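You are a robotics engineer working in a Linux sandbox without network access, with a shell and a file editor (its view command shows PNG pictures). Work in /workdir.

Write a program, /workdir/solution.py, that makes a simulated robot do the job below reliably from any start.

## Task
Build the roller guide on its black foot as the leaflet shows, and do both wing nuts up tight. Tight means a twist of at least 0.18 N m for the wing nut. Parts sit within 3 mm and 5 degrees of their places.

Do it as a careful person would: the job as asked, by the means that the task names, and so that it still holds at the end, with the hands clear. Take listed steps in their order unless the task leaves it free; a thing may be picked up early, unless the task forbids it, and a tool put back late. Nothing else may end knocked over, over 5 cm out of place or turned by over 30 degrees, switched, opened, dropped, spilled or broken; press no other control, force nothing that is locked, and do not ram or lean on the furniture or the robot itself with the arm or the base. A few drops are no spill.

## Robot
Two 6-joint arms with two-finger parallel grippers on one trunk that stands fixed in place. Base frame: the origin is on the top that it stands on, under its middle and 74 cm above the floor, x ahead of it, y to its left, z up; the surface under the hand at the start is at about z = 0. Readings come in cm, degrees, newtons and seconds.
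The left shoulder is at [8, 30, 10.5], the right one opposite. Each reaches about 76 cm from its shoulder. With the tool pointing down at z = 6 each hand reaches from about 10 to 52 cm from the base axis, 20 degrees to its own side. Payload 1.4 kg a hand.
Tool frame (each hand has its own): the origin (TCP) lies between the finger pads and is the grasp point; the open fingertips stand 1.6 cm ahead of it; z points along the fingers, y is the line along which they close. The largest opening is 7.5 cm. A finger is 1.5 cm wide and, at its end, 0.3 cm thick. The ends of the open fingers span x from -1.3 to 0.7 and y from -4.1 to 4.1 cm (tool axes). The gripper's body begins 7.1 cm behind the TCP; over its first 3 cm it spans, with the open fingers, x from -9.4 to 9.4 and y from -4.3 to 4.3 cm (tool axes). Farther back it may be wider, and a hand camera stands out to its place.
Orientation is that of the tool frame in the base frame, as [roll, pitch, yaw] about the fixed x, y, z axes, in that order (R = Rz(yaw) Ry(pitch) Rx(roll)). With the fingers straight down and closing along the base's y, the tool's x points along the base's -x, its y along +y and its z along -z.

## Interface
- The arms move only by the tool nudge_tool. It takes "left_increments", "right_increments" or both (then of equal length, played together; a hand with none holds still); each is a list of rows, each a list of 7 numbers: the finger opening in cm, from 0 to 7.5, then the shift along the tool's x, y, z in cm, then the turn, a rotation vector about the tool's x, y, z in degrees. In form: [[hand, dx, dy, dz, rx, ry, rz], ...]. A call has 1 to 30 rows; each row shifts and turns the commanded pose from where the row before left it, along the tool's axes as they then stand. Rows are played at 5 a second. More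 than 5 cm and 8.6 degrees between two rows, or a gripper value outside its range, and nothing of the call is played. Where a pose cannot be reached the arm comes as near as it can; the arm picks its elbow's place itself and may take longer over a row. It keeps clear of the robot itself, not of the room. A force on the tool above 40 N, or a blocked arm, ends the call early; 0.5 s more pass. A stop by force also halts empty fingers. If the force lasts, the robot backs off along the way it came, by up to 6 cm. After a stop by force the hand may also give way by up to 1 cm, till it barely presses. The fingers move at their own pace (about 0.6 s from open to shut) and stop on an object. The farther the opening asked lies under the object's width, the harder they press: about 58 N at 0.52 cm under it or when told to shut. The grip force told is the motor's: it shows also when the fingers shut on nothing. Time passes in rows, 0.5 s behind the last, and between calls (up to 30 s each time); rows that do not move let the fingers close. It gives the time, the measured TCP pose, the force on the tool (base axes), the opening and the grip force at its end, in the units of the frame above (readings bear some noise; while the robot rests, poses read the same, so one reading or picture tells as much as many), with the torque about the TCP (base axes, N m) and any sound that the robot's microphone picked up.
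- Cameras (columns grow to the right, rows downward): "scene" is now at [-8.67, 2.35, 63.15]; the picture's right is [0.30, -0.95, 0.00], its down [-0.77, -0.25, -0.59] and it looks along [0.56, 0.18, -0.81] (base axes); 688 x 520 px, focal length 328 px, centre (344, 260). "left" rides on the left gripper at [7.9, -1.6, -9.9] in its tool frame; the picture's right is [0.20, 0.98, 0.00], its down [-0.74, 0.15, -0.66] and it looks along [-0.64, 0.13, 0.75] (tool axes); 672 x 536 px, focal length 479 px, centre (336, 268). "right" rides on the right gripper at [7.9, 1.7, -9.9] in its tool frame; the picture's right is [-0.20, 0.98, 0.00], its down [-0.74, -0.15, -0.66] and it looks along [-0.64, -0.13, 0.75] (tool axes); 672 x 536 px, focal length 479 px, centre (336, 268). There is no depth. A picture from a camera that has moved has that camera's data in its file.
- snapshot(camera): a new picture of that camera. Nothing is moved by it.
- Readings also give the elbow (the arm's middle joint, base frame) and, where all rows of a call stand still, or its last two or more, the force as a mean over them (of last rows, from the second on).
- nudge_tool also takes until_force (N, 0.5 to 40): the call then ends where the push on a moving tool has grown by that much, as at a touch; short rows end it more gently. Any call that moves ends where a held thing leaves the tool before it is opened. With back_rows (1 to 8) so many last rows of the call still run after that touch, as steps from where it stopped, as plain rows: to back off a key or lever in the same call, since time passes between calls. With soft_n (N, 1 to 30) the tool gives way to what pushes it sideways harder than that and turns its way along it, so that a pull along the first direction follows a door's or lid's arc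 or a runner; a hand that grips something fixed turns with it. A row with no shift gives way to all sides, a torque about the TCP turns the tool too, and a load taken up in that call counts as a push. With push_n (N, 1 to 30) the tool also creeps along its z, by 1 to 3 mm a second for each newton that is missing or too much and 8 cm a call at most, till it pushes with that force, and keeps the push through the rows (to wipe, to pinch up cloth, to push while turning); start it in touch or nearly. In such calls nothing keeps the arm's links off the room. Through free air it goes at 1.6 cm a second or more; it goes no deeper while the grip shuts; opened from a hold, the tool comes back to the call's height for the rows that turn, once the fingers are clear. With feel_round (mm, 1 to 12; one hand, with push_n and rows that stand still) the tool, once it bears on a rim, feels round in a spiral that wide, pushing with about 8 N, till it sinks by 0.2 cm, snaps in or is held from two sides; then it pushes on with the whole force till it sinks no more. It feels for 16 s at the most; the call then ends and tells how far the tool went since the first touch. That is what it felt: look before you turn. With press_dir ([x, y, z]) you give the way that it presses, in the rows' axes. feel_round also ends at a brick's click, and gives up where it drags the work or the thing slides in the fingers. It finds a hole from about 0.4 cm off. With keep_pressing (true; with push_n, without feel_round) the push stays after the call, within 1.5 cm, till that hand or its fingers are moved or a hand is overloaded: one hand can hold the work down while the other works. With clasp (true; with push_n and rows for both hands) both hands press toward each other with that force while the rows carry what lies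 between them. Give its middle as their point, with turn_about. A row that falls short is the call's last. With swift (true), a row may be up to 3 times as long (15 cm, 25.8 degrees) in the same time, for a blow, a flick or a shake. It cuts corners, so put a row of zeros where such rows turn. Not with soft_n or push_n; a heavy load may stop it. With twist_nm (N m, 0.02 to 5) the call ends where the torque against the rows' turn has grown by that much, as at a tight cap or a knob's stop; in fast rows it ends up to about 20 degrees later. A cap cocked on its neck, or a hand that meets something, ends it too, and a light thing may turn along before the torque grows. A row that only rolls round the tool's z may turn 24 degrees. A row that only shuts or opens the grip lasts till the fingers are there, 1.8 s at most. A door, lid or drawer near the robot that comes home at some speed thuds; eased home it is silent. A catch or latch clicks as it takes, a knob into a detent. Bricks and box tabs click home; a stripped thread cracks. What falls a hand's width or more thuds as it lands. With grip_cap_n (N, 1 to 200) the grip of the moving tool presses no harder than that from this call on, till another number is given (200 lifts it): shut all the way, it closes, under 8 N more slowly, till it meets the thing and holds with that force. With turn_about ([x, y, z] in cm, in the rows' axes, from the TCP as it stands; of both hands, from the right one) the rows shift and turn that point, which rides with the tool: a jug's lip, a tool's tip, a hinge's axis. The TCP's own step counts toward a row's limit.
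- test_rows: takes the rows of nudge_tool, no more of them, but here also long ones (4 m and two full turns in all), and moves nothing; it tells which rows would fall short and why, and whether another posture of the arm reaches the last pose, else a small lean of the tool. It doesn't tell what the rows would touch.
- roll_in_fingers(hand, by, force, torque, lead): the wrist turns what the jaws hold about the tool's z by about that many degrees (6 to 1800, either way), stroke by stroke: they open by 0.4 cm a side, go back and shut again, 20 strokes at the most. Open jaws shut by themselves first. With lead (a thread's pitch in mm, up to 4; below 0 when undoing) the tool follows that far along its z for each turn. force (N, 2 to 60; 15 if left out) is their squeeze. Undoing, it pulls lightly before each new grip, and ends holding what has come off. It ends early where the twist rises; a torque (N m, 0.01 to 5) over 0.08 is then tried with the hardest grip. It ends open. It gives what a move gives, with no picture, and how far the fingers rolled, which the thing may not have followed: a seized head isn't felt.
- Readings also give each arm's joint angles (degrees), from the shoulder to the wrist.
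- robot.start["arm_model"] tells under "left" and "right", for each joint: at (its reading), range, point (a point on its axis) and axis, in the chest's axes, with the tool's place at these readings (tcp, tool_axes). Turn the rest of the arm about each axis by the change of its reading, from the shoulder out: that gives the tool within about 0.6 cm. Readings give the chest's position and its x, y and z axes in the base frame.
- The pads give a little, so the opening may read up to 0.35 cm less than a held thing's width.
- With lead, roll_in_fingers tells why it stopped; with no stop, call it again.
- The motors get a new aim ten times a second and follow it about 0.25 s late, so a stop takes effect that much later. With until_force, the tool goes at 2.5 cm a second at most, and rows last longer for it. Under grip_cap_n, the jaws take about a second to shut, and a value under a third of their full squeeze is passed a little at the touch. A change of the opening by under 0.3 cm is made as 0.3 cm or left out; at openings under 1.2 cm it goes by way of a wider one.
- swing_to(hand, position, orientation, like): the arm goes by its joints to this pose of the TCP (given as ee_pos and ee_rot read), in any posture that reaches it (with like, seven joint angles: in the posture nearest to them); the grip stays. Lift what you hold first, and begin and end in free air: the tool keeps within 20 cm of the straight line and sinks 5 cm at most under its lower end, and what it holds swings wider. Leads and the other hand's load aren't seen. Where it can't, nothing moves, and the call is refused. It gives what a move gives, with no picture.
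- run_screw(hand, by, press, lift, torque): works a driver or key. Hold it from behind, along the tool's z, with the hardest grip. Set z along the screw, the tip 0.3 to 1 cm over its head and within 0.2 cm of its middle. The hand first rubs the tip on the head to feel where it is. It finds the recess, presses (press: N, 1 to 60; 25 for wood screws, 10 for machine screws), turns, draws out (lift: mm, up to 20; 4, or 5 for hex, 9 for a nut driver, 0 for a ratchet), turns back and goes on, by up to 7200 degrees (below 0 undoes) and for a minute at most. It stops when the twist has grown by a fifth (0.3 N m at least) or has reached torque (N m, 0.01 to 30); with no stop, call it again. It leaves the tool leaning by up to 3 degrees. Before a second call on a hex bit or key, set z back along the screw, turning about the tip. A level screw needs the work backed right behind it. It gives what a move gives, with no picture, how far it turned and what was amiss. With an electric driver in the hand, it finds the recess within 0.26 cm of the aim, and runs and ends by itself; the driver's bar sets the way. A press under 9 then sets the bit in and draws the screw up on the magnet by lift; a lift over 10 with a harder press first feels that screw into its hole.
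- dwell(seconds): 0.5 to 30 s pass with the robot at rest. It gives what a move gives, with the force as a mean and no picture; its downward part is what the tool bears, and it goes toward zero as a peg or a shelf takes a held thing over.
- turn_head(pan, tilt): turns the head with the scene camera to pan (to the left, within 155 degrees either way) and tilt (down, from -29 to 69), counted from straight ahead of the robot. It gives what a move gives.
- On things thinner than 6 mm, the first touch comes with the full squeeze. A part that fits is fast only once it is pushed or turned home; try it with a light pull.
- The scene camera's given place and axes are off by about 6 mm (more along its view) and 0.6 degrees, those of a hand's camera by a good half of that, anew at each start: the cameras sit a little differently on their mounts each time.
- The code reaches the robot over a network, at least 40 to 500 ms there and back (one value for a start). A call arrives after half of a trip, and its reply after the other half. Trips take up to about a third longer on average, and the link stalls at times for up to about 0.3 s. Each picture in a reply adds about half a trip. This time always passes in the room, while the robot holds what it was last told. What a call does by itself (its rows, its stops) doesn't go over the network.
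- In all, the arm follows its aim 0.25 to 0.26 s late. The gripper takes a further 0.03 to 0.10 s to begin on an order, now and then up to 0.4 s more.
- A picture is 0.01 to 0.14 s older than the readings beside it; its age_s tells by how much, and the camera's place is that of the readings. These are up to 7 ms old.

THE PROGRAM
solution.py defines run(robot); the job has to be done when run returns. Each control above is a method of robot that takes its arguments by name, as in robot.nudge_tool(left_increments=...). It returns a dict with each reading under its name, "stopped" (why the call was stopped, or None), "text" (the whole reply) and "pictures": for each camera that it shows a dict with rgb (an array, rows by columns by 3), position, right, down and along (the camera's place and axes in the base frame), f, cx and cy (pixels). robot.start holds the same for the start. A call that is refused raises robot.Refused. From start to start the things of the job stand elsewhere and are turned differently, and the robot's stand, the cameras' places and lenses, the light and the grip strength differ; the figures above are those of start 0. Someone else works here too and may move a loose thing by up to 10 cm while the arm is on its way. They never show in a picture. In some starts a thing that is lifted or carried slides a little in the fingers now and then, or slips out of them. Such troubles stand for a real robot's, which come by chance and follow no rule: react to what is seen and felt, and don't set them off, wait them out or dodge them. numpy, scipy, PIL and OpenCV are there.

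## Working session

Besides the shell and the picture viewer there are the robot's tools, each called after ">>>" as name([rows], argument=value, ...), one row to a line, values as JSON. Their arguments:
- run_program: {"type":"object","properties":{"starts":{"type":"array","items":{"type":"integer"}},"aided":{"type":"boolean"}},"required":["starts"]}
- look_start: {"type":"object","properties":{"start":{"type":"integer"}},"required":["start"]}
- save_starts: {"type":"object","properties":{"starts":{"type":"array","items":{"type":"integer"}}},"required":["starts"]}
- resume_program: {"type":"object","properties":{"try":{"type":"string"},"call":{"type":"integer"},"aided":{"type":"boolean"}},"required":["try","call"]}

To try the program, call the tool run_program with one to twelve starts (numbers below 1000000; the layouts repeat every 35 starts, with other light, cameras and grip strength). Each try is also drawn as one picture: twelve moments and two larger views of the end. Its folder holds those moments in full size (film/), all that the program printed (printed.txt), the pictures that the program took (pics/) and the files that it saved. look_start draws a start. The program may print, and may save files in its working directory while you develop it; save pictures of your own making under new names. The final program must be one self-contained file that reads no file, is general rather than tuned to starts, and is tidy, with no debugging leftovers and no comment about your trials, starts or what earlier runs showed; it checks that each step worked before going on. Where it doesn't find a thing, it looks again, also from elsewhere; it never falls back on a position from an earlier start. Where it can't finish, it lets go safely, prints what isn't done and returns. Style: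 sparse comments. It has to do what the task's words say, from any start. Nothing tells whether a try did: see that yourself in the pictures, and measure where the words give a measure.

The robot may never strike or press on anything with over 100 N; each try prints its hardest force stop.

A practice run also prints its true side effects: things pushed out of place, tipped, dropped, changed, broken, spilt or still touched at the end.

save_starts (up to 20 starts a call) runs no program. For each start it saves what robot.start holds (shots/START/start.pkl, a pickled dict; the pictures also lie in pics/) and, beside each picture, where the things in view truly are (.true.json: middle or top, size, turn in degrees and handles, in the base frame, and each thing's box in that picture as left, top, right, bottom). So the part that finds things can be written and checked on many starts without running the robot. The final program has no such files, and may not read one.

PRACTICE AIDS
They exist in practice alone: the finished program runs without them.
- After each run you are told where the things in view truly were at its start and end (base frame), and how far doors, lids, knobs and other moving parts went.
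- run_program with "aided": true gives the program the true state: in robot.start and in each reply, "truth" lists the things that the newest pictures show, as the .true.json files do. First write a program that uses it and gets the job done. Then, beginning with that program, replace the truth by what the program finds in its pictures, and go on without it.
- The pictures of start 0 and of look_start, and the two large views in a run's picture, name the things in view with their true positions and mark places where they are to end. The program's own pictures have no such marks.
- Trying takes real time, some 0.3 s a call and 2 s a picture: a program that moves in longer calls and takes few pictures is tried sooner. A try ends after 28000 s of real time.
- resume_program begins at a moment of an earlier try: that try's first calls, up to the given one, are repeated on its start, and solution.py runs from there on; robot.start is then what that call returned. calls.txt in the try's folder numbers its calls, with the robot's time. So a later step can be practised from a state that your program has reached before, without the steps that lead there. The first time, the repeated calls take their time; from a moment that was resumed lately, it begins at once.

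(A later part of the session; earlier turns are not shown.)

```bash
cd /workdir && cat dev/src/d_arm.py dev/src/e_motion.py dev/src/f_view.py dev/src/i_plan.py
```

```text
# ---------------------------------------------------------------- arms

JOINT_AXES = (2, 1, 1, 1, 0, 2)
FRICTION_LAG = np.array([0.3, 0.62, 0.65, 0.62, 0.58, 0.42]) * DEG
BACKLASH = np.array([0.07, 0.04, 0.04, 0.06, 0.06, 0.08]) * DEG
STIFFNESS = np.array([8000, 8000, 8000, 1000, 1000, 1000])  # N cm for each radian
RAIL_WEIGHT = 1.4  # N
HIGH = np.array([0, -32, 78, 99, 0, 0]) * DEG
PARKED = np.array([115, 10, 60, 90, 0, 0]) * DEG
MOUNT_ERROR = np.array([0.25, 0.25, 0.4, 0.35 * DEG, 0.35 * DEG, 0.35 * DEG])


def link_errors():
    sigmas = np.tile([0.03, 0.03, 0.03, 0.1 * DEG, 0.1 * DEG, 0.1 * DEG], (6, 1))
    sigmas[0] = 1.0, 1.0, 0.7, 0.4 * DEG, 0.4 * DEG, 0
    sigmas[range(6), np.add(JOINT_AXES, 3)] = np.array([1.0, 1.0, 1.5, 3.0, 1.5, 4.0]) * DEG
    return sigmas.ravel()


class Kinematics:
    """One arm, its joints counted from the upright stretched posture, and its estimated errors."""

    def __init__(self, start, name, belief):
        self.name, self.belief, self.shyness = name, belief, 0.5
        model = start["arm_model"][name]
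        used = [i for i, axis in enumerate(model["axis"]) if any(axis)]
        chest = np.array(start["chest position"])
        points, axes = np.array(model["point"])[used] + chest, np.array(model["axis"])[used]
        tool = frame(model["tcp"] + chest, turn(turn_vector(np.array(model["tool_axes"]).T)))
        points[4] = points[5] = points[4] + axes[4] * ((points[5] - points[4]) @ axes[4])
        self.base = points[0]
        shoulder = points[1] - points[0]
        lengths = norm(np.diff(points, axis=0))[1:]
        self.links = np.array([self.base, (norm(shoulder[:2]), 0, shoulder[2]), *np.outer(lengths, Z),
                               -apply(inverse(tool), points[4:5])[0]])
        now = self.joints(tool)
        signs = np.sign([T[:3, k] @ axis for T, k, axis in zip(self.chain(now), JOINT_AXES, axes)])
        ends = (np.array(model["range"])[used].T - np.array(model["at"])[used]) * DEG * signs + now
        self.low, self.high = ends.min(0), ends.max(0)
        self.low[4], self.high[4] = -78 * DEG, 78 * DEG
        self.errors = belief.add(link_errors())
        self.sag = belief.add(np.array([0.3, 0.4, 0.3, 0.3]) * DEG)
        self.lash = belief.add(BACKLASH)
        self.mount = belief.add(MOUNT_ERROR)
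        self.nominal_mount = inverse(self.read_pose(start)) @ Picture(start["pictures"][name]).pose

    def read_pose(self, reply):
        turned = Rotation.from_euler("xyz", reply[self.name + "_ee_rot"], degrees=True)
        return frame(reply[self.name + "_ee_pos"], turned.as_matrix())

    def chain(self, q, errors=None):
        """Poses of the six joints and of the tool."""
        poses, T = [], np.eye(4)
        for i, axis in enumerate(JOINT_AXES):
            T = T @ frame(self.links[i])
            if errors is not None:
                T = T @ errors[..., i, :, :]
            T = T @ hinge(axis, q[..., i])
            poses.append(T)
        return poses + [T @ frame(self.links[6])]

    def nominal(self, q):
        return self.chain(q)[-1]

    def true(self, q, state=None):
        state = self.belief.mean if state is None else state
        upper, fore, wrist = np.moveaxis(np.cumsum(q[..., 1:4], -1), -1, 0)
        loads = np.stack([np.sin(upper) + np.sin(fore), np.sin(fore) + 0.3 * np.sin(wrist),
                          np.sin(wrist) * np.cos(q[..., 4]), np.cos(wrist) * np.sin(q[..., 4])], -1)
        bent = np.pad(state[..., self.sag] * loads, [(0, 0)] * (max(q.ndim, state.ndim) - 1) + [(1, 1)])
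        errors = small(state[..., self.errors].reshape(state.shape[:-1] + (6, 6)))
        return self.chain(q + bent + state[..., self.lash], errors)[-1]

    def camera_mount(self, state=None):
        state = self.belief.mean if state is None else state
        return self.nominal_mount @ small(state[..., self.mount])

    def joints(self, T):
        """Joint angles for a nominal tool pose; the elbow is straight where it is out of reach."""
        R = T[..., :3, :3]
        wrist = T[..., :3, 3] - R @ self.links[6] - self.base
        azimuth = np.arctan2(wrist[..., 1], wrist[..., 0])
        M = hinge(2, -azimuth)[..., :3, :3] @ R
        slope = np.arctan2(M[..., 0, 2], M[..., 2, 2]) % (2 * np.pi)
        a, b, c = self.links[2:5, 2]
        out = norm(wrist[..., :2]) - self.links[1, 0] - c * np.sin(slope)
        up = wrist[..., 2] - self.links[1, 2] - c * np.cos(slope)
        elbow = np.arccos(np.clip((out ** 2 + up ** 2 - a * a - b * b) / (2 * a * b), -1, 1))
        shoulder = np.arctan2(out, up) - np.arctan2(b * np.sin(elbow), a + b * np.cos(elbow))
        return np.stack([azimuth, shoulder, elbow, slope - shoulder - elbow,
                         np.arcsin(np.clip(-M[..., 1, 2], -1, 1)),
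                         np.arctan2(M[..., 1, 0], M[..., 1, 1])], -1)

    def reach(self, T, rounds=3):
        """Joint readings at which the tool truly has this pose."""
        q = self.joints(T)
        for _ in range(rounds):
            q = self.joints(T @ inverse(self.true(q)) @ self.nominal(q))
        return q

    def room(self, q):
        """Angle left to the nearest end of a joint's range, a stretched elbow counting as one."""
        low = np.maximum(self.low, np.where(np.arange(6) == 2, 10 * DEG, -np.inf))
        return np.minimum(q - low, self.high - q).min(-1)

    def rates(self, q, points):
        """Where points of the tool are, and how they move with each joint."""
        places = apply(self.true(q + np.vstack([np.zeros(6), 1e-4 * np.eye(6)])), points)
        return places[0], np.moveaxis(places[1:] - places[0], 0, -1) / 1e-4

    def lowered(self, q, points, height):
        """The posture in which the shoulder alone has brought points of the tool to a height."""
        q = q.copy()
        for _ in range(2):
            places, rates = self.rates(q, points)
            q[1] += (height - places[:, 2].mean()) / rates[:, 2, 1].mean()
        return q


class Arm(Kinematics):
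    """Moves one arm, keeping track of its measured joints (q) and its commanded ones (aim)."""

    def __init__(self, robot, name, belief):
        super().__init__(robot.start, name, belief)
        self.robot, self.grip = robot, OPEN
        self.load = self.aim = self.commanded = self.twin = None
        self.q = self.joints(self.read_pose(robot.start))
        self.note(robot.start)

    def note(self, reply):
        before, self.q = self.q, self.joints(self.read_pose(reply))
        self.belief.fade(self.lash, np.exp(-np.abs(self.q - before) / (3 * DEG)), BACKLASH)
        self.opening = reply[self.name + "_width"]
        self.force = np.array(reply.get(self.name + "_mean force", reply[self.name + "_contact_force"]))
        self.torque = np.array(reply[self.name + "_wrist_torque"])
        self.angles = reply[self.name + "_joint angles"]
        short = next((key for key in reply if "out of reach" in key), None)
        self.stopped = reply["stopped"] or short
        self.shyness = min(self.shyness + 0.3 * bool(short), 1.4)
        if self.stopped and self.twin:
            self.twin.aim = None

    def pose(self, state=None):
        return self.true(self.q, state)

    def regain(self):
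        """Command the present pose by name, as a stop of either arm leaves the command unknown. False if refused."""
        self.aim, self.commanded = self.q, self.nominal(self.q)
        turned = Rotation.from_matrix(self.commanded[:3, :3]).as_euler("xyz", degrees=True)
        try:
            self.note(self.robot.swing_to(hand=self.name, position=self.commanded[:3, 3].tolist(),
                                          orientation=turned.tolist(), like=list(self.angles)))
        except self.robot.Refused:
            return False
        return not self.stopped

    def relax(self):
        """Command the present posture, so that the arm pushes on nothing."""
        self.play([self.q])

    def play(self, aims, grip=None):
        """Play a row for each aim, and more where a step is too long. False if it was stopped."""
        known = self.aim is not None or self.regain()
        self.grip = self.grip if grip is None else grip
        if self.load and self.load.kind == "rail":
            aims = aims + self.pushing(np.array(aims), PAD, RAIL_WEIGHT * Z)
        steps = [self.aim]
        for aim in aims:
            step = gap(self.nominal(aim), self.nominal(steps[-1]))
            count = int(max(norm(step[:3]) / 4.6, norm(step[3:]) / (8.2 * DEG))) + 1
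            steps += list(np.linspace(steps[-1], aim, count + 1)[1:])
        rows, units = [], np.repeat([1, DEG], 3)
        for pose in self.nominal(np.array(steps[1:])):
            # The robot takes two decimals; what is rounded off goes into the next row.
            rows.append(np.r_[self.grip, gap(pose, self.commanded) / units].round(2))
            self.commanded = self.commanded @ small(rows[-1][1:] * units)
        self.aim = None
        for chunk in np.array_split(rows, (len(rows) + 29) // 30):
            self.note(self.robot.nudge_tool(**{self.name + "_increments": chunk.tolist()}))
            if self.stopped:
                return False
        self.aim = steps[-1] if known else None
        return True

    def parked(self):
        return abs(self.q[0]) > PARKED[0] - 5 * DEG

    def set_grip(self, grip):
        return self.play([self.q if self.aim is None else self.aim], grip)

    def lead(self, path):
        """The aims that make the joints run along a path in spite of their friction."""
        earlier = np.vstack([self.q] * 3 + [path])[:len(path)]
        return path + FRICTION_LAG * np.tanh((path - earlier) / (0.2 * DEG))

    def paced(self, path, pace):
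        """A path cut into rows of at most so many cm, easing in and out."""
        path = np.vstack([self.q, path])
        steps = gap(self.nominal(path[1:]), self.nominal(path[:-1]))
        rows = np.max([norm(steps[:, :3]) / pace, norm(steps[:, 3:]) / (7 * DEG),
                       np.abs(np.diff(path[:, 1:3], axis=0)).max(1) / (5 * DEG)], 0)
        times = np.r_[0, np.cumsum(rows + 1e-9)]
        speeds = np.ones(int(times[-1]) + 3)
        speeds[[0, -2, -1]] = 0.5, 0.6, 0.25
        marks = np.cumsum(speeds) / speeds.sum() * times[-1]
        return np.stack([np.interp(marks, times, joint) for joint in path.T], 1)

    def follow(self, path, pace, grip=None):
        """Go along a path and come to rest."""
        aims = self.lead(self.paced(path, pace))
        return self.play([*aims, aims[-1], aims[-1]], grip)

    def line(self, *poses):
        """The joint path that takes the tool straight from pose to pose."""
        points = []
        for a, b in zip((self.pose(), *poses), poses):
            points.append(a @ small(np.outer(np.linspace(0, 1, 9)[1:], gap(b, a))))
        return self.reach(np.concatenate(points))

    def edge_to(self, q, ways=np.array([1, 1, 1, -1, 1, 1])):
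        """Bring joints to their places with a run-up, each its own way, so that their lag is known."""
        run_up, lead = ways * DEG, ways * FRICTION_LAG
        return self.play([q - run_up - lead] * 2 + [q - share * run_up + lead for share in (0.6, 0.3, 0.1, 0, 0)])

    def aim_at(self, points, goals, tolerance):
        """Work the wrist till the shoulder alone would set points of the tool on their goals. False if in vain."""
        used, bias = slice(3, 5 if len(points) == 1 else 6), np.zeros(6)
        for attempt in range(9):
            places, rates = self.rates(self.lowered(self.q, points, goals[0, 2]), points)
            both = np.concatenate([rates, (goals - places)[..., None]], -1)
            both = (both - both[:, :, 1:2] * both[:, 2:] / both[:, 2:, 1:2])[:, :2]
            rates, miss = both[..., :6], both[..., 6]
            say('   aim', miss.ravel() * 10)  #D
            if norm(miss).max() < tolerance * (1 + attempt ** 2 / 32):
                return True
            step = np.zeros(6)
            step[used] = np.linalg.lstsq(np.vstack(rates)[:, used], miss.ravel(), rcond=None)[0]
            step[np.abs(step) * np.linalg.norm(rates, axis=1).max(0) < 0.6 * tolerance] = 0
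            goal = self.q + step.clip(-4 * DEG, 4 * DEG)
            self.edge_to(goal + bias, np.sign(step))
            bias[used] += 0.35 * (goal - self.q)[used]
        self.aim = None
        return False

    def pushing(self, path, point, force):
        """How far the aims must lie beyond a path for a point of the tool to push with a force."""
        places = apply(self.true(path[:, None] + np.vstack([np.zeros(6), 1e-4 * np.eye(6)])), point[None])[..., 0, :]
        return ((places[:, 1:] - places[:, :1]) @ force[..., None])[..., 0] / 1e-4 / STIFFNESS

    def stir(self, q, point, sideways):
        """Press a point of the tool lightly down while a sideways force goes round once."""
        forces = np.vstack([circle(sideways, 0, sides=8)[np.arange(10) % 8], np.zeros((2, 3))]) - 3 * Z
        self.play(q + FRICTION_LAG * np.eye(6)[1] + self.pushing(q[None], point, forces))


# ---------------------------------------------------------------- seeing

TINTS = {"foot": "black", "axle": "grey", "washer": "gold", "bush": "orange", "roller": "orange",
         "spacer": "grey", "rail": "grey", "nut": "grey", "stand": "blue", "board": "blue", "tray": "blue",
         "jaws": "black", "leaflet": "grey"}
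GUESSED, LIKELY, SURE = 0.01, 0.6, 3.0
PLATE = box((-9.6, 1.0), (-6.8, 6.8), (-9.3, -6.6))


class View(Picture):
    """A hand camera's picture, with the arm's posture."""

    def __init__(self, reply, arm):
        super().__init__(reply["pictures"][arm.name])
        self.arm, self.q, self.opening = arm, arm.q, arm.opening

    def camera(self, state=None):
        return self.arm.true(self.q, state) @ self.arm.camera_mount(state)

    def relative(self, body):
        """The body's pose in the camera's frame, as a function of the state."""
        if body.holder is self.arm:
            return lambda state: inverse(self.arm.camera_mount(state)) @ body.local(state)
        return lambda state: inverse(self.camera(state)) @ body.pose(state)

    def jaw(self, side, state=None):
        return inverse(self.arm.camera_mount(state)) @ frame(side * self.opening / 2 * Y)

    def gripper(self):
        """The gripper's solids, each with the camera's pose in its frame."""
        return [(PLATE, self.arm.camera_mount())] + [(solid, inverse(self.jaw(side)))
                                                     for side in FINGERS for solid in FINGERS[side]]

    def screens(self, body, bodies):
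        """The solids that may hide a body."""
        if body.kind == "jaws":
            return []
        screens, state = self.gripper(), self.arm.belief.mean
        middle = apply(self.relative(body)(state), body.shape.middle[None])[0]
        to_camera = inverse(self.camera())
        for other in bodies:
            if other is not body and other.trust > GUESSED:
                pose = self.relative(other)(state) if other.holder is self.arm else to_camera @ other.pose()
                centre = apply(pose, other.shape.middle[None])[0]
                nearest = middle * np.clip(centre @ middle / (middle @ middle), 0, 1)
                if norm(centre - nearest) < body.shape.radius + other.shape.radius:
                    screens += [(solid, inverse(pose)) for solid in other.shape.solids]
        return screens

    def measure(self, body, bodies, drift=np.zeros(6)):
        """The best fit of a body around its expected pose, from which it may have drifted."""
        expected, cov = body.belief.spread(self.relative(body))
        cov = cov + body.noise(drift)
        screens = self.screens(body, bodies)
        outline = Outline(self, body.shape, expected, [])
        guesses = [expected]
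        if outline.length > 30:
            J = outline.offsets(expected @ small(1e-4 * np.eye(6))).T / 1e-4
            if np.average(((J @ cov) * J).sum(1), weights=outline.weights) > 2.0 ** 2:
                guesses += self.candidates(body, expected, cov)
        fits = [Fit(self, body.shape, expected, cov, screens, guess, self.tint(TINTS[body.kind])) for guess in guesses]
        return max(fits, key=lambda fit: fit.score * min(1, fit.length / 150) - 0.004 * fit.surprise ** 2)

    def candidates(self, body, expected, cov):
        rng, tint = np.random.default_rng(0), self.tint(TINTS[body.kind])
        yaws, count = [0.0], 4000
        if cov[5, 5] > (25 * DEG) ** 2:
            yaws, count = np.arange(-90, 90, 15) * DEG, 1500
            narrow = np.diag([1, 1, 1, 1, 1, 6 * DEG / np.sqrt(cov[5, 5])])
            cov = narrow @ cov @ narrow
        found = []
        for yaw in yaws:
            back = np.kron(np.eye(2), turn(-yaw * Z))
            found += search(self, body.shape, expected @ hinge(2, yaw), back @ cov @ back.T, tint, rng, count)
        return [pose for _, pose in sorted(found, key=lambda entry: -entry[0])[:4]]


# ---------------------------------------------------------------- choosing grasps

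# A seat's heights: the top of its pin, the narrow mouth, where the part is let go and where it rests.
Seat = namedtuple("Seat", "kind x top mouth release rest")
SEATS = ([Seat("axle", x, FOOT_TOP, FOOT_TOP, 0.45, 0.4) for x in SOCKETS]
         + [Seat("washer", x, 5.8, 5.8, 4.4, 1.6) for x in SOCKETS]
         + [Seat("bush", x, 5.8, 5.8, 4.0, 1.9) for x in SOCKETS]
         + [Seat("roller", x, 5.8, 4.7, 3.4, 1.9) for x in SOCKETS]
         + [Seat("spacer", x, STUD_TOP, STUD_TOP, 5.0, 1.6) for x in STUDS]
         + [Seat("rail", 0.0, STUD_TOP, STUD_TOP, 4.8, 4.8)]
         + [Seat("nut", x, STUD_TOP, STUD_TOP, 6.1, 6.0) for x in STUDS])
# For each part: how high on it the pads lie, how much higher for a leaning hand, and its width there.
GRIPS = {"axle": (3.7, 1.0, 0.8), "washer": (-0.2, 0, 2.4), "bush": (1.3, 0.9, 1.4), "roller": (1.0, 0.9, 3.2),
         "spacer": (1.6, 1.0, 1.3), "rail": (0.9, 0, 3.0), "nut": (0.55, 0, 1.3)}
# How much wider than a part the fingers open, and what that costs.
PLAYS = ((1.6, 0), (0.8, 2), (OPEN, 4))
OVER_PINS, NUT_OPENING = 7.6, 5.0
PRESS, TWIST = 20.0, 0.55
SPINS = np.arange(0, 360, 15) * DEG
TILTS = np.r_[-65:45:5, 45:66:2.5] * DEG
STROKE_TILTS = np.array([0, 6, -6, 12, -12]) * DEG
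Transfer = namedtuple("Transfer", "cost arm flip grasp width opening goal relay")
Stroke = namedtuple("Stroke", "ease tilt low high")


def upright(pose):
    return lean(pose) < 45 * DEG


def flips(kind, pose):
    """The frames in which a part looks alike; a lying tube can be stood on either end."""
    if kind not in ROUND or upright(pose):
        return [np.eye(4)]
    return [np.eye(4), frame(SHAPES[kind].corners[:, 2].max() * Z) @ hinge(0, np.pi)]


def at_rest(kind, pose):
    """The pose in which a part settles that is let go just over the table."""
    rest, axis = (np.eye(4), 0) if upright(pose) else (postures(kind)[-1][0], 2)
    settled = hinge(2, np.arctan2(*pose[1::-1, axis]) - np.arctan2(*rest[1::-1, axis])) @ rest
    middle = SHAPES[kind].middle[None]
    return frame((apply(pose, middle) - apply(settled, middle))[0] * (1, 1, 0)) @ settled


def flat_washer(kind, pose):
    """Whether a part is so thin and lies so that the finger tips must touch what it lies on."""
    return kind == "washer" and pose[2, 3] < FOOT_TOP + 0.05


def grasps(kind, pose, tilt, along):
    """Tool poses in a part's frame that pinch it with level jaws and tilted fingers; and the width."""
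    height, higher, width = GRIPS[kind]
    spins = SPINS if kind in ROUND else np.array([0, np.pi])
    if not upright(pose):
        spins = np.arctan2(-pose[2:3, 1], -pose[2:3, 0]) + np.pi * (tilt > 0)
        tilt += np.pi / 2 - np.pi * (tilt > 0)
        if kind == "nut":
            height, width = 1.3, 3.2
    height += higher * np.clip(abs(tilt) / (15 * DEG) - 2.3, 0, 1.1)
    tools = pose @ frame((along, 0, height)) @ pointing(spins, tilt) @ frame(-PAD)
    floor = apply(pose, SHAPES[kind].corners)[:, 2].min() + 0.13
    if kind == "washer":
        floor = floor - 0.15 if flat_washer(kind, pose) else 0
    lift = (floor - apply(tools, finger_corners(width))[..., 2].min(1)).clip(0)
    return inverse(pose) @ raised(tools, lift)[lift < 0.7], width


def above(tools, height):
    """Tool poses higher up, and drawn back the more, the more they lean."""
    return frame(height * (Z - 0.25 * tools[..., :3, 2] * (1, 1, 0))) @ tools


def awkwardness(arm, q):
    """A cost for postures that twist the wrist or lie near the end of a joint's range."""
    room = arm.room(q)
    costs = (q[..., 4] / (60 * DEG)) ** 2 + (q[..., 5] / (120 * DEG)) ** 2 + (2 - room / (6 * DEG)).clip(0) ** 2
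    return np.where(room > 2.5 * DEG, costs, np.inf)


def cheapest(arm, stages, opening, obstacles, doubt=0.0, bound=np.inf):
    """Of several ways, each a row of tool poses from low to high, the index and cost of the best.

    Doubt shuffles them.
    """
    best = None
    if stages.size:
        q = arm.reach(stages)
        costs = awkwardness(arm, q).max(1) + doubt * np.random.default_rng(int(100 * doubt)).random(len(q))
        for k in np.argsort(costs):
            if costs[k] >= bound:
                break
            space = clearance(arm, q[k], opening, obstacles).min()
            cost = costs[k] + 1.5 * max(2.2 - space, 0) ** 2 + 10 * max(SNUG - space, 0)
            if space > max(-0.3 - 0.15 * doubt, -0.85) and cost < bound:
                best, bound = k, cost
    return best, bound


def seat_poses(foot, seat):
    """The poses in which a part may be let go at its seat."""
    return foot @ standing(seat.x, 0, seat.release) @ hinge(2, SPINS[::12] if seat.kind == "rail" else SPINS)


def putting(goals, grasp):
    """For each goal, the tool's poses at it, part way up and clear of the pins."""
    heights = np.outer(np.maximum(OVER_PINS - goals[:, 2, 3], 2.5), (0, 0.4, 1))
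    return raised((goals @ grasp)[:, None], heights)


def turning(arm, foot, x, height, yaws, tilt):
    """The postures that hold a nut at a height on a stud, with the hand at some yaws."""
    place = apply(foot, np.array([(x, 0, height + GRIPS["nut"][0])]))[0]
    return arm.reach(frame(place) @ pointing(yaws, tilt) @ frame(-PAD))


def plan_stroke(arm, foot, x, obstacles, tilts, least):
    """The tilt with which a hand can give the nut on a stud half a turn, and its least and greatest yaw."""
    stud = apply(foot, x * X[None])[0] - arm.base
    bearing = np.arctan2(stud[1], stud[0])
    yaws, best = bearing + np.arange(-130, 131, 5) * DEG, None
    for tilt in tilts if norm(stud[:2]) < 48 else ():
        q, higher = (turning(arm, foot, x, height, yaws, tilt) for height in (6.2, 7.4))
        ease = np.minimum(arm.room(q), arm.room(higher)) / (8 * DEG)
        free = ease > 0
        space = np.minimum(clearance(arm, q[free], NUT_OPENING, obstacles),
                           self_gap(arm, q + arm.pushing(q, PAD, -PRESS * Z), 0)[free])
        ease[free] = np.minimum(ease[free], 0.4 + 2 * (space - SNUG))
        windows = np.lib.stride_tricks.sliding_window_view(ease, 38).min(1).clip(max=0.8)
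        k = np.argmax(windows - 0.02 * np.abs(yaws[:len(windows)] + np.pi / 2 - bearing))
        if windows[k] > (best.ease + 0.1 if best else least):
            spare = np.argmin(np.r_[ease[k:], 0] > min(least, 0.3)) - 1
            best = Stroke(windows[k], tilt, yaws[k], yaws[k + spare])
        if best and best.ease > 0.7:
            break
    return best


def best_transfer(arms, kind, pose, goals, obstacles, doubt=0.0, bound=np.inf):
    """The best way to take a part from a pose to one of its goals, or None.

    Each arm comes with the cost of putting it to work and the tilts that it may use.
    """
    def slant(tilt):
        return abs(tilt) if upright(pose) == upright(goals[0]) else max(abs(tilt), np.pi / 2 - abs(tilt))

    best = None
    options = [(switch + (slant(tilt) / (40 * DEG)) ** 2 + abs(along) / 2 + unusual, arm, tilt, along, play)
               for arm, switch, tilts in arms for tilt in tilts if slant(tilt) < 66 * DEG
               for play, unusual in PLAYS for along in ((0, 2, -2) if kind == "rail" else (0,))]
    options.sort(key=lambda option: option[0])
    for (cost, arm, tilt, along, play), flip in itertools.product(options, flips(kind, pose)):
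        if cost >= bound:
            break
        pinches, width = grasps(kind, pose @ flip, tilt, along)
        tools = pose @ flip @ pinches
        opening = min(width + play, OPEN)
        k, taking = cheapest(arm, np.stack([tools, above(tools, 2), above(tools, 5)], 1), opening,
                             obstacles[arm], doubt, bound - cost)
        if k is not None:
            j, giving = cheapest(arm, putting(goals, pinches[k]), width + 1.4, obstacles[arm], 0, bound - cost - taking)
            if j is not None:
                bound = cost + taking + giving
                best = Transfer(bound, arm, flip, pinches[k], width, opening, goals[j], False)
    return best
```

```bash
cd /workdir && sed -n 1,400p dev/src/k_job.py
```

```text
# ---------------------------------------------------------------- moving parts about

PINCHED = np.array([0.06, 0.03, 0.06, 0.6 * DEG, 1.3 * DEG, 0.6 * DEG])
SLID = np.array([0.1, 0.01, 0.1, 0.3 * DEG, 6 * DEG, 0.3 * DEG])
KNOCKED = np.array([0.4, 0.04, 0.4, 8 * DEG, 8 * DEG, 8 * DEG])
DEPTH_DOUBT = {"spacer": 0.04, "roller": 0.08}
EASY = 7.0


class Handler(Bench):
    """Takes parts up and sets them down."""

    def __init__(self, robot):
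        super().__init__(robot)
        self.stale, self.doubt = True, 0.0

    def recover(self):
        """Get the hands up out of whatever they were doing."""
        for arm in self.arms:
            if not arm.load and arm.grip == 0:
                arm.relax()
                arm.set_grip(min(arm.opening + 1.4, OPEN))
            lowest = arm.pose()[2, 3] - (5.5 if arm.load else 1.6)
            if lowest < OVER_PINS - 1:
                self.rise(arm, min(OVER_PINS - lowest, 6.0))

    def holds(self, arm):
        return arm.opening > max(arm.load.width - 0.42, 0.3)

    def stock(self, kind):
        return [body for body in self.loose() if body.kind == kind and body.failures < TRIES]

    def candidate(self, kind):
        """The part to go for: a sure and near one, or failing that a thing of its colour."""
        def lookalike(body):
            surplus = all(seat.kind != body.kind for seat in self.vacant())
            return (TINTS[body.kind] == TINTS[kind] and (body.trust < LIKELY or surplus)
                    and not body.holder and body.failures < TRIES)

        def cost(body):
            return (norm(body.middle() - self.arms[0].base) / 100 - 4 * min(body.trust, 0.3) + body.failures
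                    + (-0.5 if body.holder else 0.8 * (self.foot.distance(body.middle()) < 2.5)))

        if not self.stock(kind) and self.doubt:
            alike = min(filter(lookalike, self.loose()), key=cost, default=None)
            if alike:
                self.forget(alike)
                pose = standing(*alike.middle()[:2]) @ postures(kind)[0][0]
                return self.add(kind, pose, vague(kind, pose, 1.1), trust=alike.trust)
            self.search(kind, self.hiding_places())
        if not self.stock(kind):
            raise Lost(f"no {kind} was seen")
        return min(self.stock(kind), key=cost)

    def hiding_places(self):
        """Places with the number of sides to look from: the scene camera's blind spots, later all the bench."""
        foot, eye = self.foot.middle() * (1, 1, 0), np.array(self.robot.start["pictures"]["scene"]["position"])
        for arm in self.arms:
            for reach, sides in ((15, 3), (28, 1)):
                yield (arm.base + reach * unit((arm.base - eye) * (1, 1, 0))) * (1, 1, 0), sides
        yield foot, 4
        grid = filter(self.on_bench, np.mgrid[-8:75:17, -55:65:17, 0:1].reshape(3, -1).T if self.doubt > 1.5 else ())
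        for place in sorted(grid, key=lambda place: (place[1] < -15, norm(place - foot))):
            yield place, 1

    def search(self, kind, places):
        """Look at places, each from so many sides, till one more part of a kind is found. False if none is."""
        wanted = len(self.stock(kind)) + 1
        for place, sides in places:
            arms = sorted(self.arms, key=lambda arm: norm(place - arm.base) - 20 * (arm in self.calibrated))
            arm = next((arm for arm in arms if list(self.viewpoints(arm, place, 1))), arms[0])
            for q in self.viewpoints(arm, place, sides):
                self.make_way(arm)
                self.travel(arm, q, OPEN)
                view = self.look(arm)
                self.track(view, self.foot, NUDGE)
                self.spot(view, place)
                if len(self.stock(kind)) >= wanted:
                    return True
        return False

    def choices(self):
        """The arms, each with the cost of putting it to work."""
        return [(arm, 0.7 * (arm not in self.calibrated) + 0.8 * arm.parked()) for arm in self.arms]

    def stroke(self, arm, foot, x, tilts=STROKE_TILTS, least=0.4):
        return plan_stroke(arm, foot, x, self.obstacles(arm, self.foot, *self.built), tilts, least)

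    def plan(self, part, seat):
        """How to take a part to its seat, or else to a free place from which that is more easily done."""
        obstacles, best = {arm: self.obstacles(arm, part) for arm in self.arms}, None
        for rest, arms, goals in self.stations(part, seat, obstacles):
            transfer = best_transfer(arms, part.kind, part.pose(), goals, obstacles, self.doubt,
                                     best.cost - rest if best else np.inf)
            if transfer:
                best = transfer._replace(cost=transfer.cost + rest, relay=rest > 0)
            if best and best.cost < EASY + self.doubt + rest:
                break
        return best

    def stations(self, part, seat, obstacles):
        """Where a part may go: to its seat, to stand elsewhere, or to lie so that it can be stood up.

        Gives the cost of what is then left to do, the arms for the move, and the goals.
        """
        def handy(pose, arms, goals, bound):
            return len(goals) and best_transfer(arms, part.kind, pose, goals, obstacles, bound=bound)

        def stands(spot):
            yaws, twins = ([0], SPINS) if part.kind in ROUND else (SPINS[:12:2], SPINS[::12])
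            return np.reshape([pose @ hinge(2, twins) for pose in spot @ hinge(2, yaws)
                               if part.kind != "axle" and handy(pose, fitters, seats, 5.5)], (-1, 4, 4))

        foot, lying = self.foot.pose(), not upright(part.pose())
        seats = seat_poses(foot, seat)
        takers = fitters = [(arm, cost, TILTS) for arm, cost in self.choices()]
        if seat.kind == "nut":
            strokes = {arm: self.stroke(arm, foot, seat.x, least=0.3) for arm in self.arms}
            fitters = [(arm, cost, [strokes[arm].tilt]) for arm, cost in self.choices() if strokes[arm]]
        yield 0, fitters, seats
        spots = []
        for spot in self.free_places(part, [fitter[0] for fitter in fitters]):
            spots.append((spot, stands(spot)))
            if len(spots[-1][1]):
                yield 2.5, takers, spots[-1][1]
        for spot, goals in spots[:4] * lying:
            arms, goals = (fitters, seats) if part.kind == "axle" else (takers, goals)
            poses = [pose for pose in spot @ hinge(2, SPINS[::2]) @ postures(part.kind)[-1][0]
                     if handy(pose, arms, goals, EASY - 0.5)]
            if poses:
                yield 8.0, takers, np.array(poses)

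    def free_places(self, part, fitters):
        """Some free places on the table, handy both from a part and for the arms that would fit it."""
        known = [body.middle() for body in self.bodies] + [arm.base for arm in self.arms]
        hull = ConvexHull(np.array(known)[:, :2]).equations
        places = np.mgrid[8:56:2.5, -40:50:2.5, 0:1].reshape(3, -1).T
        room = KDTree(self.obstacles(None, part) * (1, 1, 0)).query(places)[0] - part.shape.radius
        free = (room > 2.0) & ((places[:, :2] @ hull[:, :2].T + hull[:, 2]).max(1) < -2)
        taker = min(self.arms, key=lambda arm: norm(part.middle() - arm.base))
        for arm in fitters:
            reach = [norm((places - one.base)[:, :2]) for one in (arm, taker)]
            costs = (np.abs(reach[0] - 31) - 6).clip(0) + 0.7 * (reach[1] - 38).clip(0) + 1.5 * (6 - room).clip(0)
            costs = np.where(free, costs + 0.1 * norm(places - part.middle()), np.inf)
            for _ in range(4):
                k = costs.argmin()
                if costs[k] < np.inf:
                    yield standing(*places[k], np.arctan2(*(places[k] - arm.base)[1::-1]))
                    costs[norm(places - places[k]) < 6] = np.inf

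    def fetch(self, seat):
        """Take up a part for a seat, or move one nearer."""
        part = self.candidate(seat.kind)
        part.failures += 1
        transfer = self.plan(part, seat)
        say('plan', part.kind, part.middle(), *show(transfer))  #D
        for _ in range(4):
            arm = transfer.arm if transfer else min(self.arms, key=lambda arm: norm(part.middle() - arm.base))
            self.ready(arm, part)
            if transfer:
                self.hover(part, transfer)
            else:
                for q in self.viewpoints(arm, part.middle(), 1):
                    self.travel(arm, q, OPEN)
            part = self.inspect(arm, part)
            transfer = self.plan(part, seat)
            say('replan', *show(transfer))  #D
            if not transfer:
                raise Setback(f"no way to take the {part.kind}")
            step = gap(above(part.pose() @ transfer.flip @ transfer.grasp, 5), arm.pose())
            if transfer.arm is arm and norm(step[:3]) < 2.5 and norm(step[3:]) < 20 * DEG:
                break
        else:
            raise Setback(f"the {part.kind} could not be approached")
        part.reframe(transfer.flip)
        self.clasp(part, transfer)
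        self.lift(part, transfer)
        if transfer.relay:
            self.set_down(arm, transfer.goal)

    def hover(self, part, transfer):
        goal = transfer.arm.reach(above(part.pose() @ transfer.flip @ transfer.grasp, 5))
        self.travel(transfer.arm, goal, transfer.opening)

    def inspect(self, arm, part):
        """Make sure of a part under the hand, or find one of its kind nearby."""
        view, place, kind = self.look(arm), part.middle(), part.kind
        for twin in self.twins(kind, place):
            if twin is not part:
                self.forget(twin)
        doubtful = self.look_round(view, part)
        if not part.holder:
            self.reconsider(view, part)
        found = good(part, self.track(view, part, NUDGE if part.holder else SHOVE))
        found = found and not self.clashes(part, part.pose())
        if not found and part.holder and not good(part.holder, view.measure(part.holder, self.bodies)):
            raise Lost(f"the {part.holder.kind} is not where it was seen")
        for body in [body for body in doubtful if body.trust < LIKELY] + [part] * (not found):
            self.forget(body)
        sure = [part] * bool(found) + (self.spot(view, place) if doubtful or not found else [])
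        sure = [body for body in sure if body.kind == kind]
        if not sure:
            raise Setback(f"no {kind} where one was expected")
        return min(sure, key=lambda body: norm(body.middle() - place))

    def clasp(self, part, transfer):
        """Go down round a part and shut the fingers on it."""
        def tool():
            return part.pose() @ transfer.grasp

        def go_down(goal, height):
            if norm(goal[:3, 3] - arm.base) < 45:
                return self.move(arm, arm.line(above(goal, height), goal), 1.0)
            q, level = arm.reach(goal), apply(goal, PAD[None])[0, 2]
            self.move(arm, arm.lowered(arm.q, PAD[None], level + 4), 1.5)
            arm.edge_to(arm.lowered(q, PAD[None], level + 3))
            self.move(arm, arm.lowered(arm.q, PAD[None], level), 0.6)

        arm, offset, height = transfer.arm, np.zeros(3), 2.5
        if arm.grip != transfer.opening:
            arm.set_grip(transfer.opening)
        for _ in range(3):
            go_down(frame(offset) @ tool(), height)
            if self.track(self.look(arm), part, NUDGE, SHOVE).score < 0.45:
                raise Setback(f"the {part.kind} is not between the fingers")
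            miss = (arm.pose() - tool())[:3, 3]
            say('at grasp', gap(arm.pose(), tool())[:3] * 10)  #D
            if norm(miss / (0.35, 0.35, 0.22)) < 1:
                break
            offset, height = -0.5 * unit(miss) * min(norm(miss), 0.4), 1.0 + norm(miss)
        if flat_washer(part.kind, part.pose()):
            self.move(arm, arm.lowered(arm.q, np.zeros((1, 3)), tool()[2, 3] - 0.4), 0.3)
        arm.set_grip(0)
        say('shut', arm.opening, arm.force)  #D
        if not -0.45 < arm.opening - transfer.width < (0.9 if part.kind == "rail" else 0.25):
            raise Lost(f"the fingers did not close on the {part.kind}")

    def lift(self, part, transfer):
        """Lift a part, which the pads have centred and set square; how far off the camera it is stays in doubt."""
        arm, pads = transfer.arm, frame(PAD)
        miss = gap(part.pose() @ transfer.grasp @ pads, arm.pose() @ pads) * (1, 0, 1, 0, 1, 0)
        held = pads @ small(miss) @ inverse(transfer.grasp @ pads)
        sight = unit(apply(held, part.shape.middle[None])[0] - arm.nominal_mount[:3, 3]) * (1, 0, 1)
        part.reset(held, np.vstack([np.diag(PINCHED), np.r_[sight * DEPTH_DOUBT.get(part.kind, 0.18), 0, 0, 0]]), arm)
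        arm.load, part.width = part, min(transfer.width, arm.opening + 0.15)
        start = arm.pose()
        self.rise(arm, 4)
        if self.check_load(arm, self.look(arm)).score < 0.5:
            self.move(arm, arm.line(raised(start, 2), start), 0.6)
            self.forget(self.let_go(arm, part.pose(), NUDGE))
            raise Lost(f"what was lifted is no {part.kind}")
        say('in hand', gap(part.local(), inverse(transfer.grasp)) * [10, 10, 10, 57.3, 57.3, 57.3])  #D

    def check_load(self, arm, view):
        """Follow a held part, which may have slid down between the pads."""
        if not self.holds(arm):
            raise Setback(f"the {arm.load.kind} slipped out")
        slide = np.vstack([np.diag(SLID), np.r_[arm.pose()[2, :3] * (0.4, 0, 0.4), 0, 0, 0]])
        return self.track(view, arm.load, slide, np.vstack([2.5 * slide, np.diag(KNOCKED)]), wary=True)

    def let_go(self, arm, pose, sigmas, holder=None):
        part, arm.load = arm.load, None
        arm.set_grip(arm.opening + 1.5)
        part.reset(pose, sigmas, holder)
        return part

    def set_down(self, arm, goal):
        part = arm.load
        self.travel(arm, arm.reach(raised(goal, 4) @ inverse(part.local())))
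        view = self.look(arm)
        self.check_load(arm, view)
        self.look_round(view, part)
        self.move(arm, arm.line(*(raised(goal, z) @ inverse(part.local()) for z in (1.0, -0.2))), 0.6)
        say('set down', part.pose()[:3, 3], arm.force)  #D
        yaw = 0 if part.kind in ROUND and upright(goal) else 6
        self.let_go(arm, at_rest(part.kind, part.pose()), slack(0.3, yaw=yaw))
        part.failures = -1
        self.rise(arm, 4)

    def put_aside(self, arm):
        """Set a held part down wherever there is room."""
        part, obstacles = arm.load, self.obstacles(arm)
        for spot, rest in itertools.product(self.free_places(part, [arm]), (np.eye(4), postures(part.kind)[-1][0])):
            rolls = SPINS if part.kind in ROUND and not upright(rest) else np.zeros(1)
            goals = (spot @ hinge(2, SPINS)[:, None] @ rest @ hinge(2, rolls)).reshape(-1, 4, 4)
            depth = -apply(goals @ inverse(part.local()), finger_corners(part.width))[..., 2].min(1)
            goals = raised(goals, depth.clip(0))[depth < 0.9]
            k, _ = cheapest(arm, raised((goals @ inverse(part.local()))[:, None], np.array([0, 4])),
                            part.width + 1.4, obstacles)
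            if k is not None:
                return self.set_down(arm, goals[k])
        raise Setback(f"no room to set the {part.kind} down")


# ---------------------------------------------------------------- the job

PATIENCE = 14
OFFSETS = np.array([(0, 0), (0.2, 0), (-0.2, 0), (0.4, 0), (0.05, 0.2), (0.05, -0.2), (-0.4, 0), (0, 0)])
STIRS = (1.3, 1.8, 2.2, 2.5, 2.8, 2.0)


class Job(Handler):
    """Takes the leaflet's steps one after another."""

    def __init__(self, robot):
        super().__init__(robot)
        self.audited = None

    def nuts(self):
        return [part for part in self.built if part.kind == "nut"]

    def build(self):
        """Work till all is done; after a setback, begin the step anew and a little differently."""
        setbacks = 0
        for _ in range(120):
            try:
                if setbacks:
                    self.recover()
                for arm in self.arms:
                    if arm.load and not self.holds(arm):
                        self.retrieve(arm)
                if self.stale:
                    self.survey()
                    self.stale = False
                if not self.step():
                    return
                setbacks = 0
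                keep(self)  #D
            except (Setback, self.robot.Refused, ValueError) as setback:
                say('SETBACK', setback)  #D
                import traceback; isinstance(setback, ValueError) and say(traceback.format_exc())  #D
                print("Setback:", setback)
                setbacks, self.audited = setbacks + 1, None
                self.stale |= isinstance(setback, Lost)
                if setbacks % 4 == 0:
                    self.distrust()
                if setbacks > PATIENCE:
                    raise
            self.doubt = 0.6 * setbacks
        raise Setback("too many setbacks")

    def step(self):
        """Do the next thing. False when nothing is left."""
        seat = next(iter(self.vacant()), None)
        holder = next((arm for arm in self.arms if arm.load), None)
        nut = min(self.nuts(), key=lambda nut: (nut.tight, nut.tested), default=None)
        if self.foot.trust < SURE:
            self.ready(min(self.arms, key=lambda arm: norm(self.foot.middle() - arm.base)), self.foot)
        if holder:
            self.insert(holder, seat)
        elif nut and not (nut.tight and (seat or nut.tested)):
            self.screw(nut)
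        elif seat:
            if seat.kind == "nut":
                self.make_room()
            elif self.built and seat.kind != self.audited:
                self.audit()
                self.audited = seat.kind
            self.fetch(seat)
            for arm in self.arms:
                if arm.load:
                    self.insert(arm, seat)
        else:
            return False
        return True

    def retrieve(self, arm):
        """Find a part that has slipped out. It may have fallen into its seat."""
        part, seat = arm.load, self.vacant()[0]
        print(f"The {part.kind} has slipped out.")
        if norm((part.middle() - self.seat_pose(seat, 0, 0)[:3, 3])[:2]) < 3:
            return self.release(arm, seat, 0)
        arm.load = None
        self.seek(part)

    def seek(self, part):
        """Find a part that has fallen, and make it the next to be taken."""
        place = part.middle() * (1, 1, 0)
        self.forget(part)
        if not self.search(part.kind, [(place, 4)]):
            raise Lost(f"the {part.kind} has rolled away")
        min(self.stock(part.kind), key=lambda body: norm(body.middle() - place)).failures = -1

    def stand_clear(self):
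        """Set down what is held and take the arms away."""
        for attempt in range(TRIES):
            try:
                self.recover()
                for arm in self.arms:
                    if arm.load and self.holds(arm):
                        self.put_aside(arm)
                    arm.load = None
                    self.park(arm)
                return
            except (Setback, self.robot.Refused):
                if attempt == TRIES - 1:
                    raise

    def check_foot(self, view):
        self.foot.loosen(slack(0.02, 0, 0, 0.1))
```

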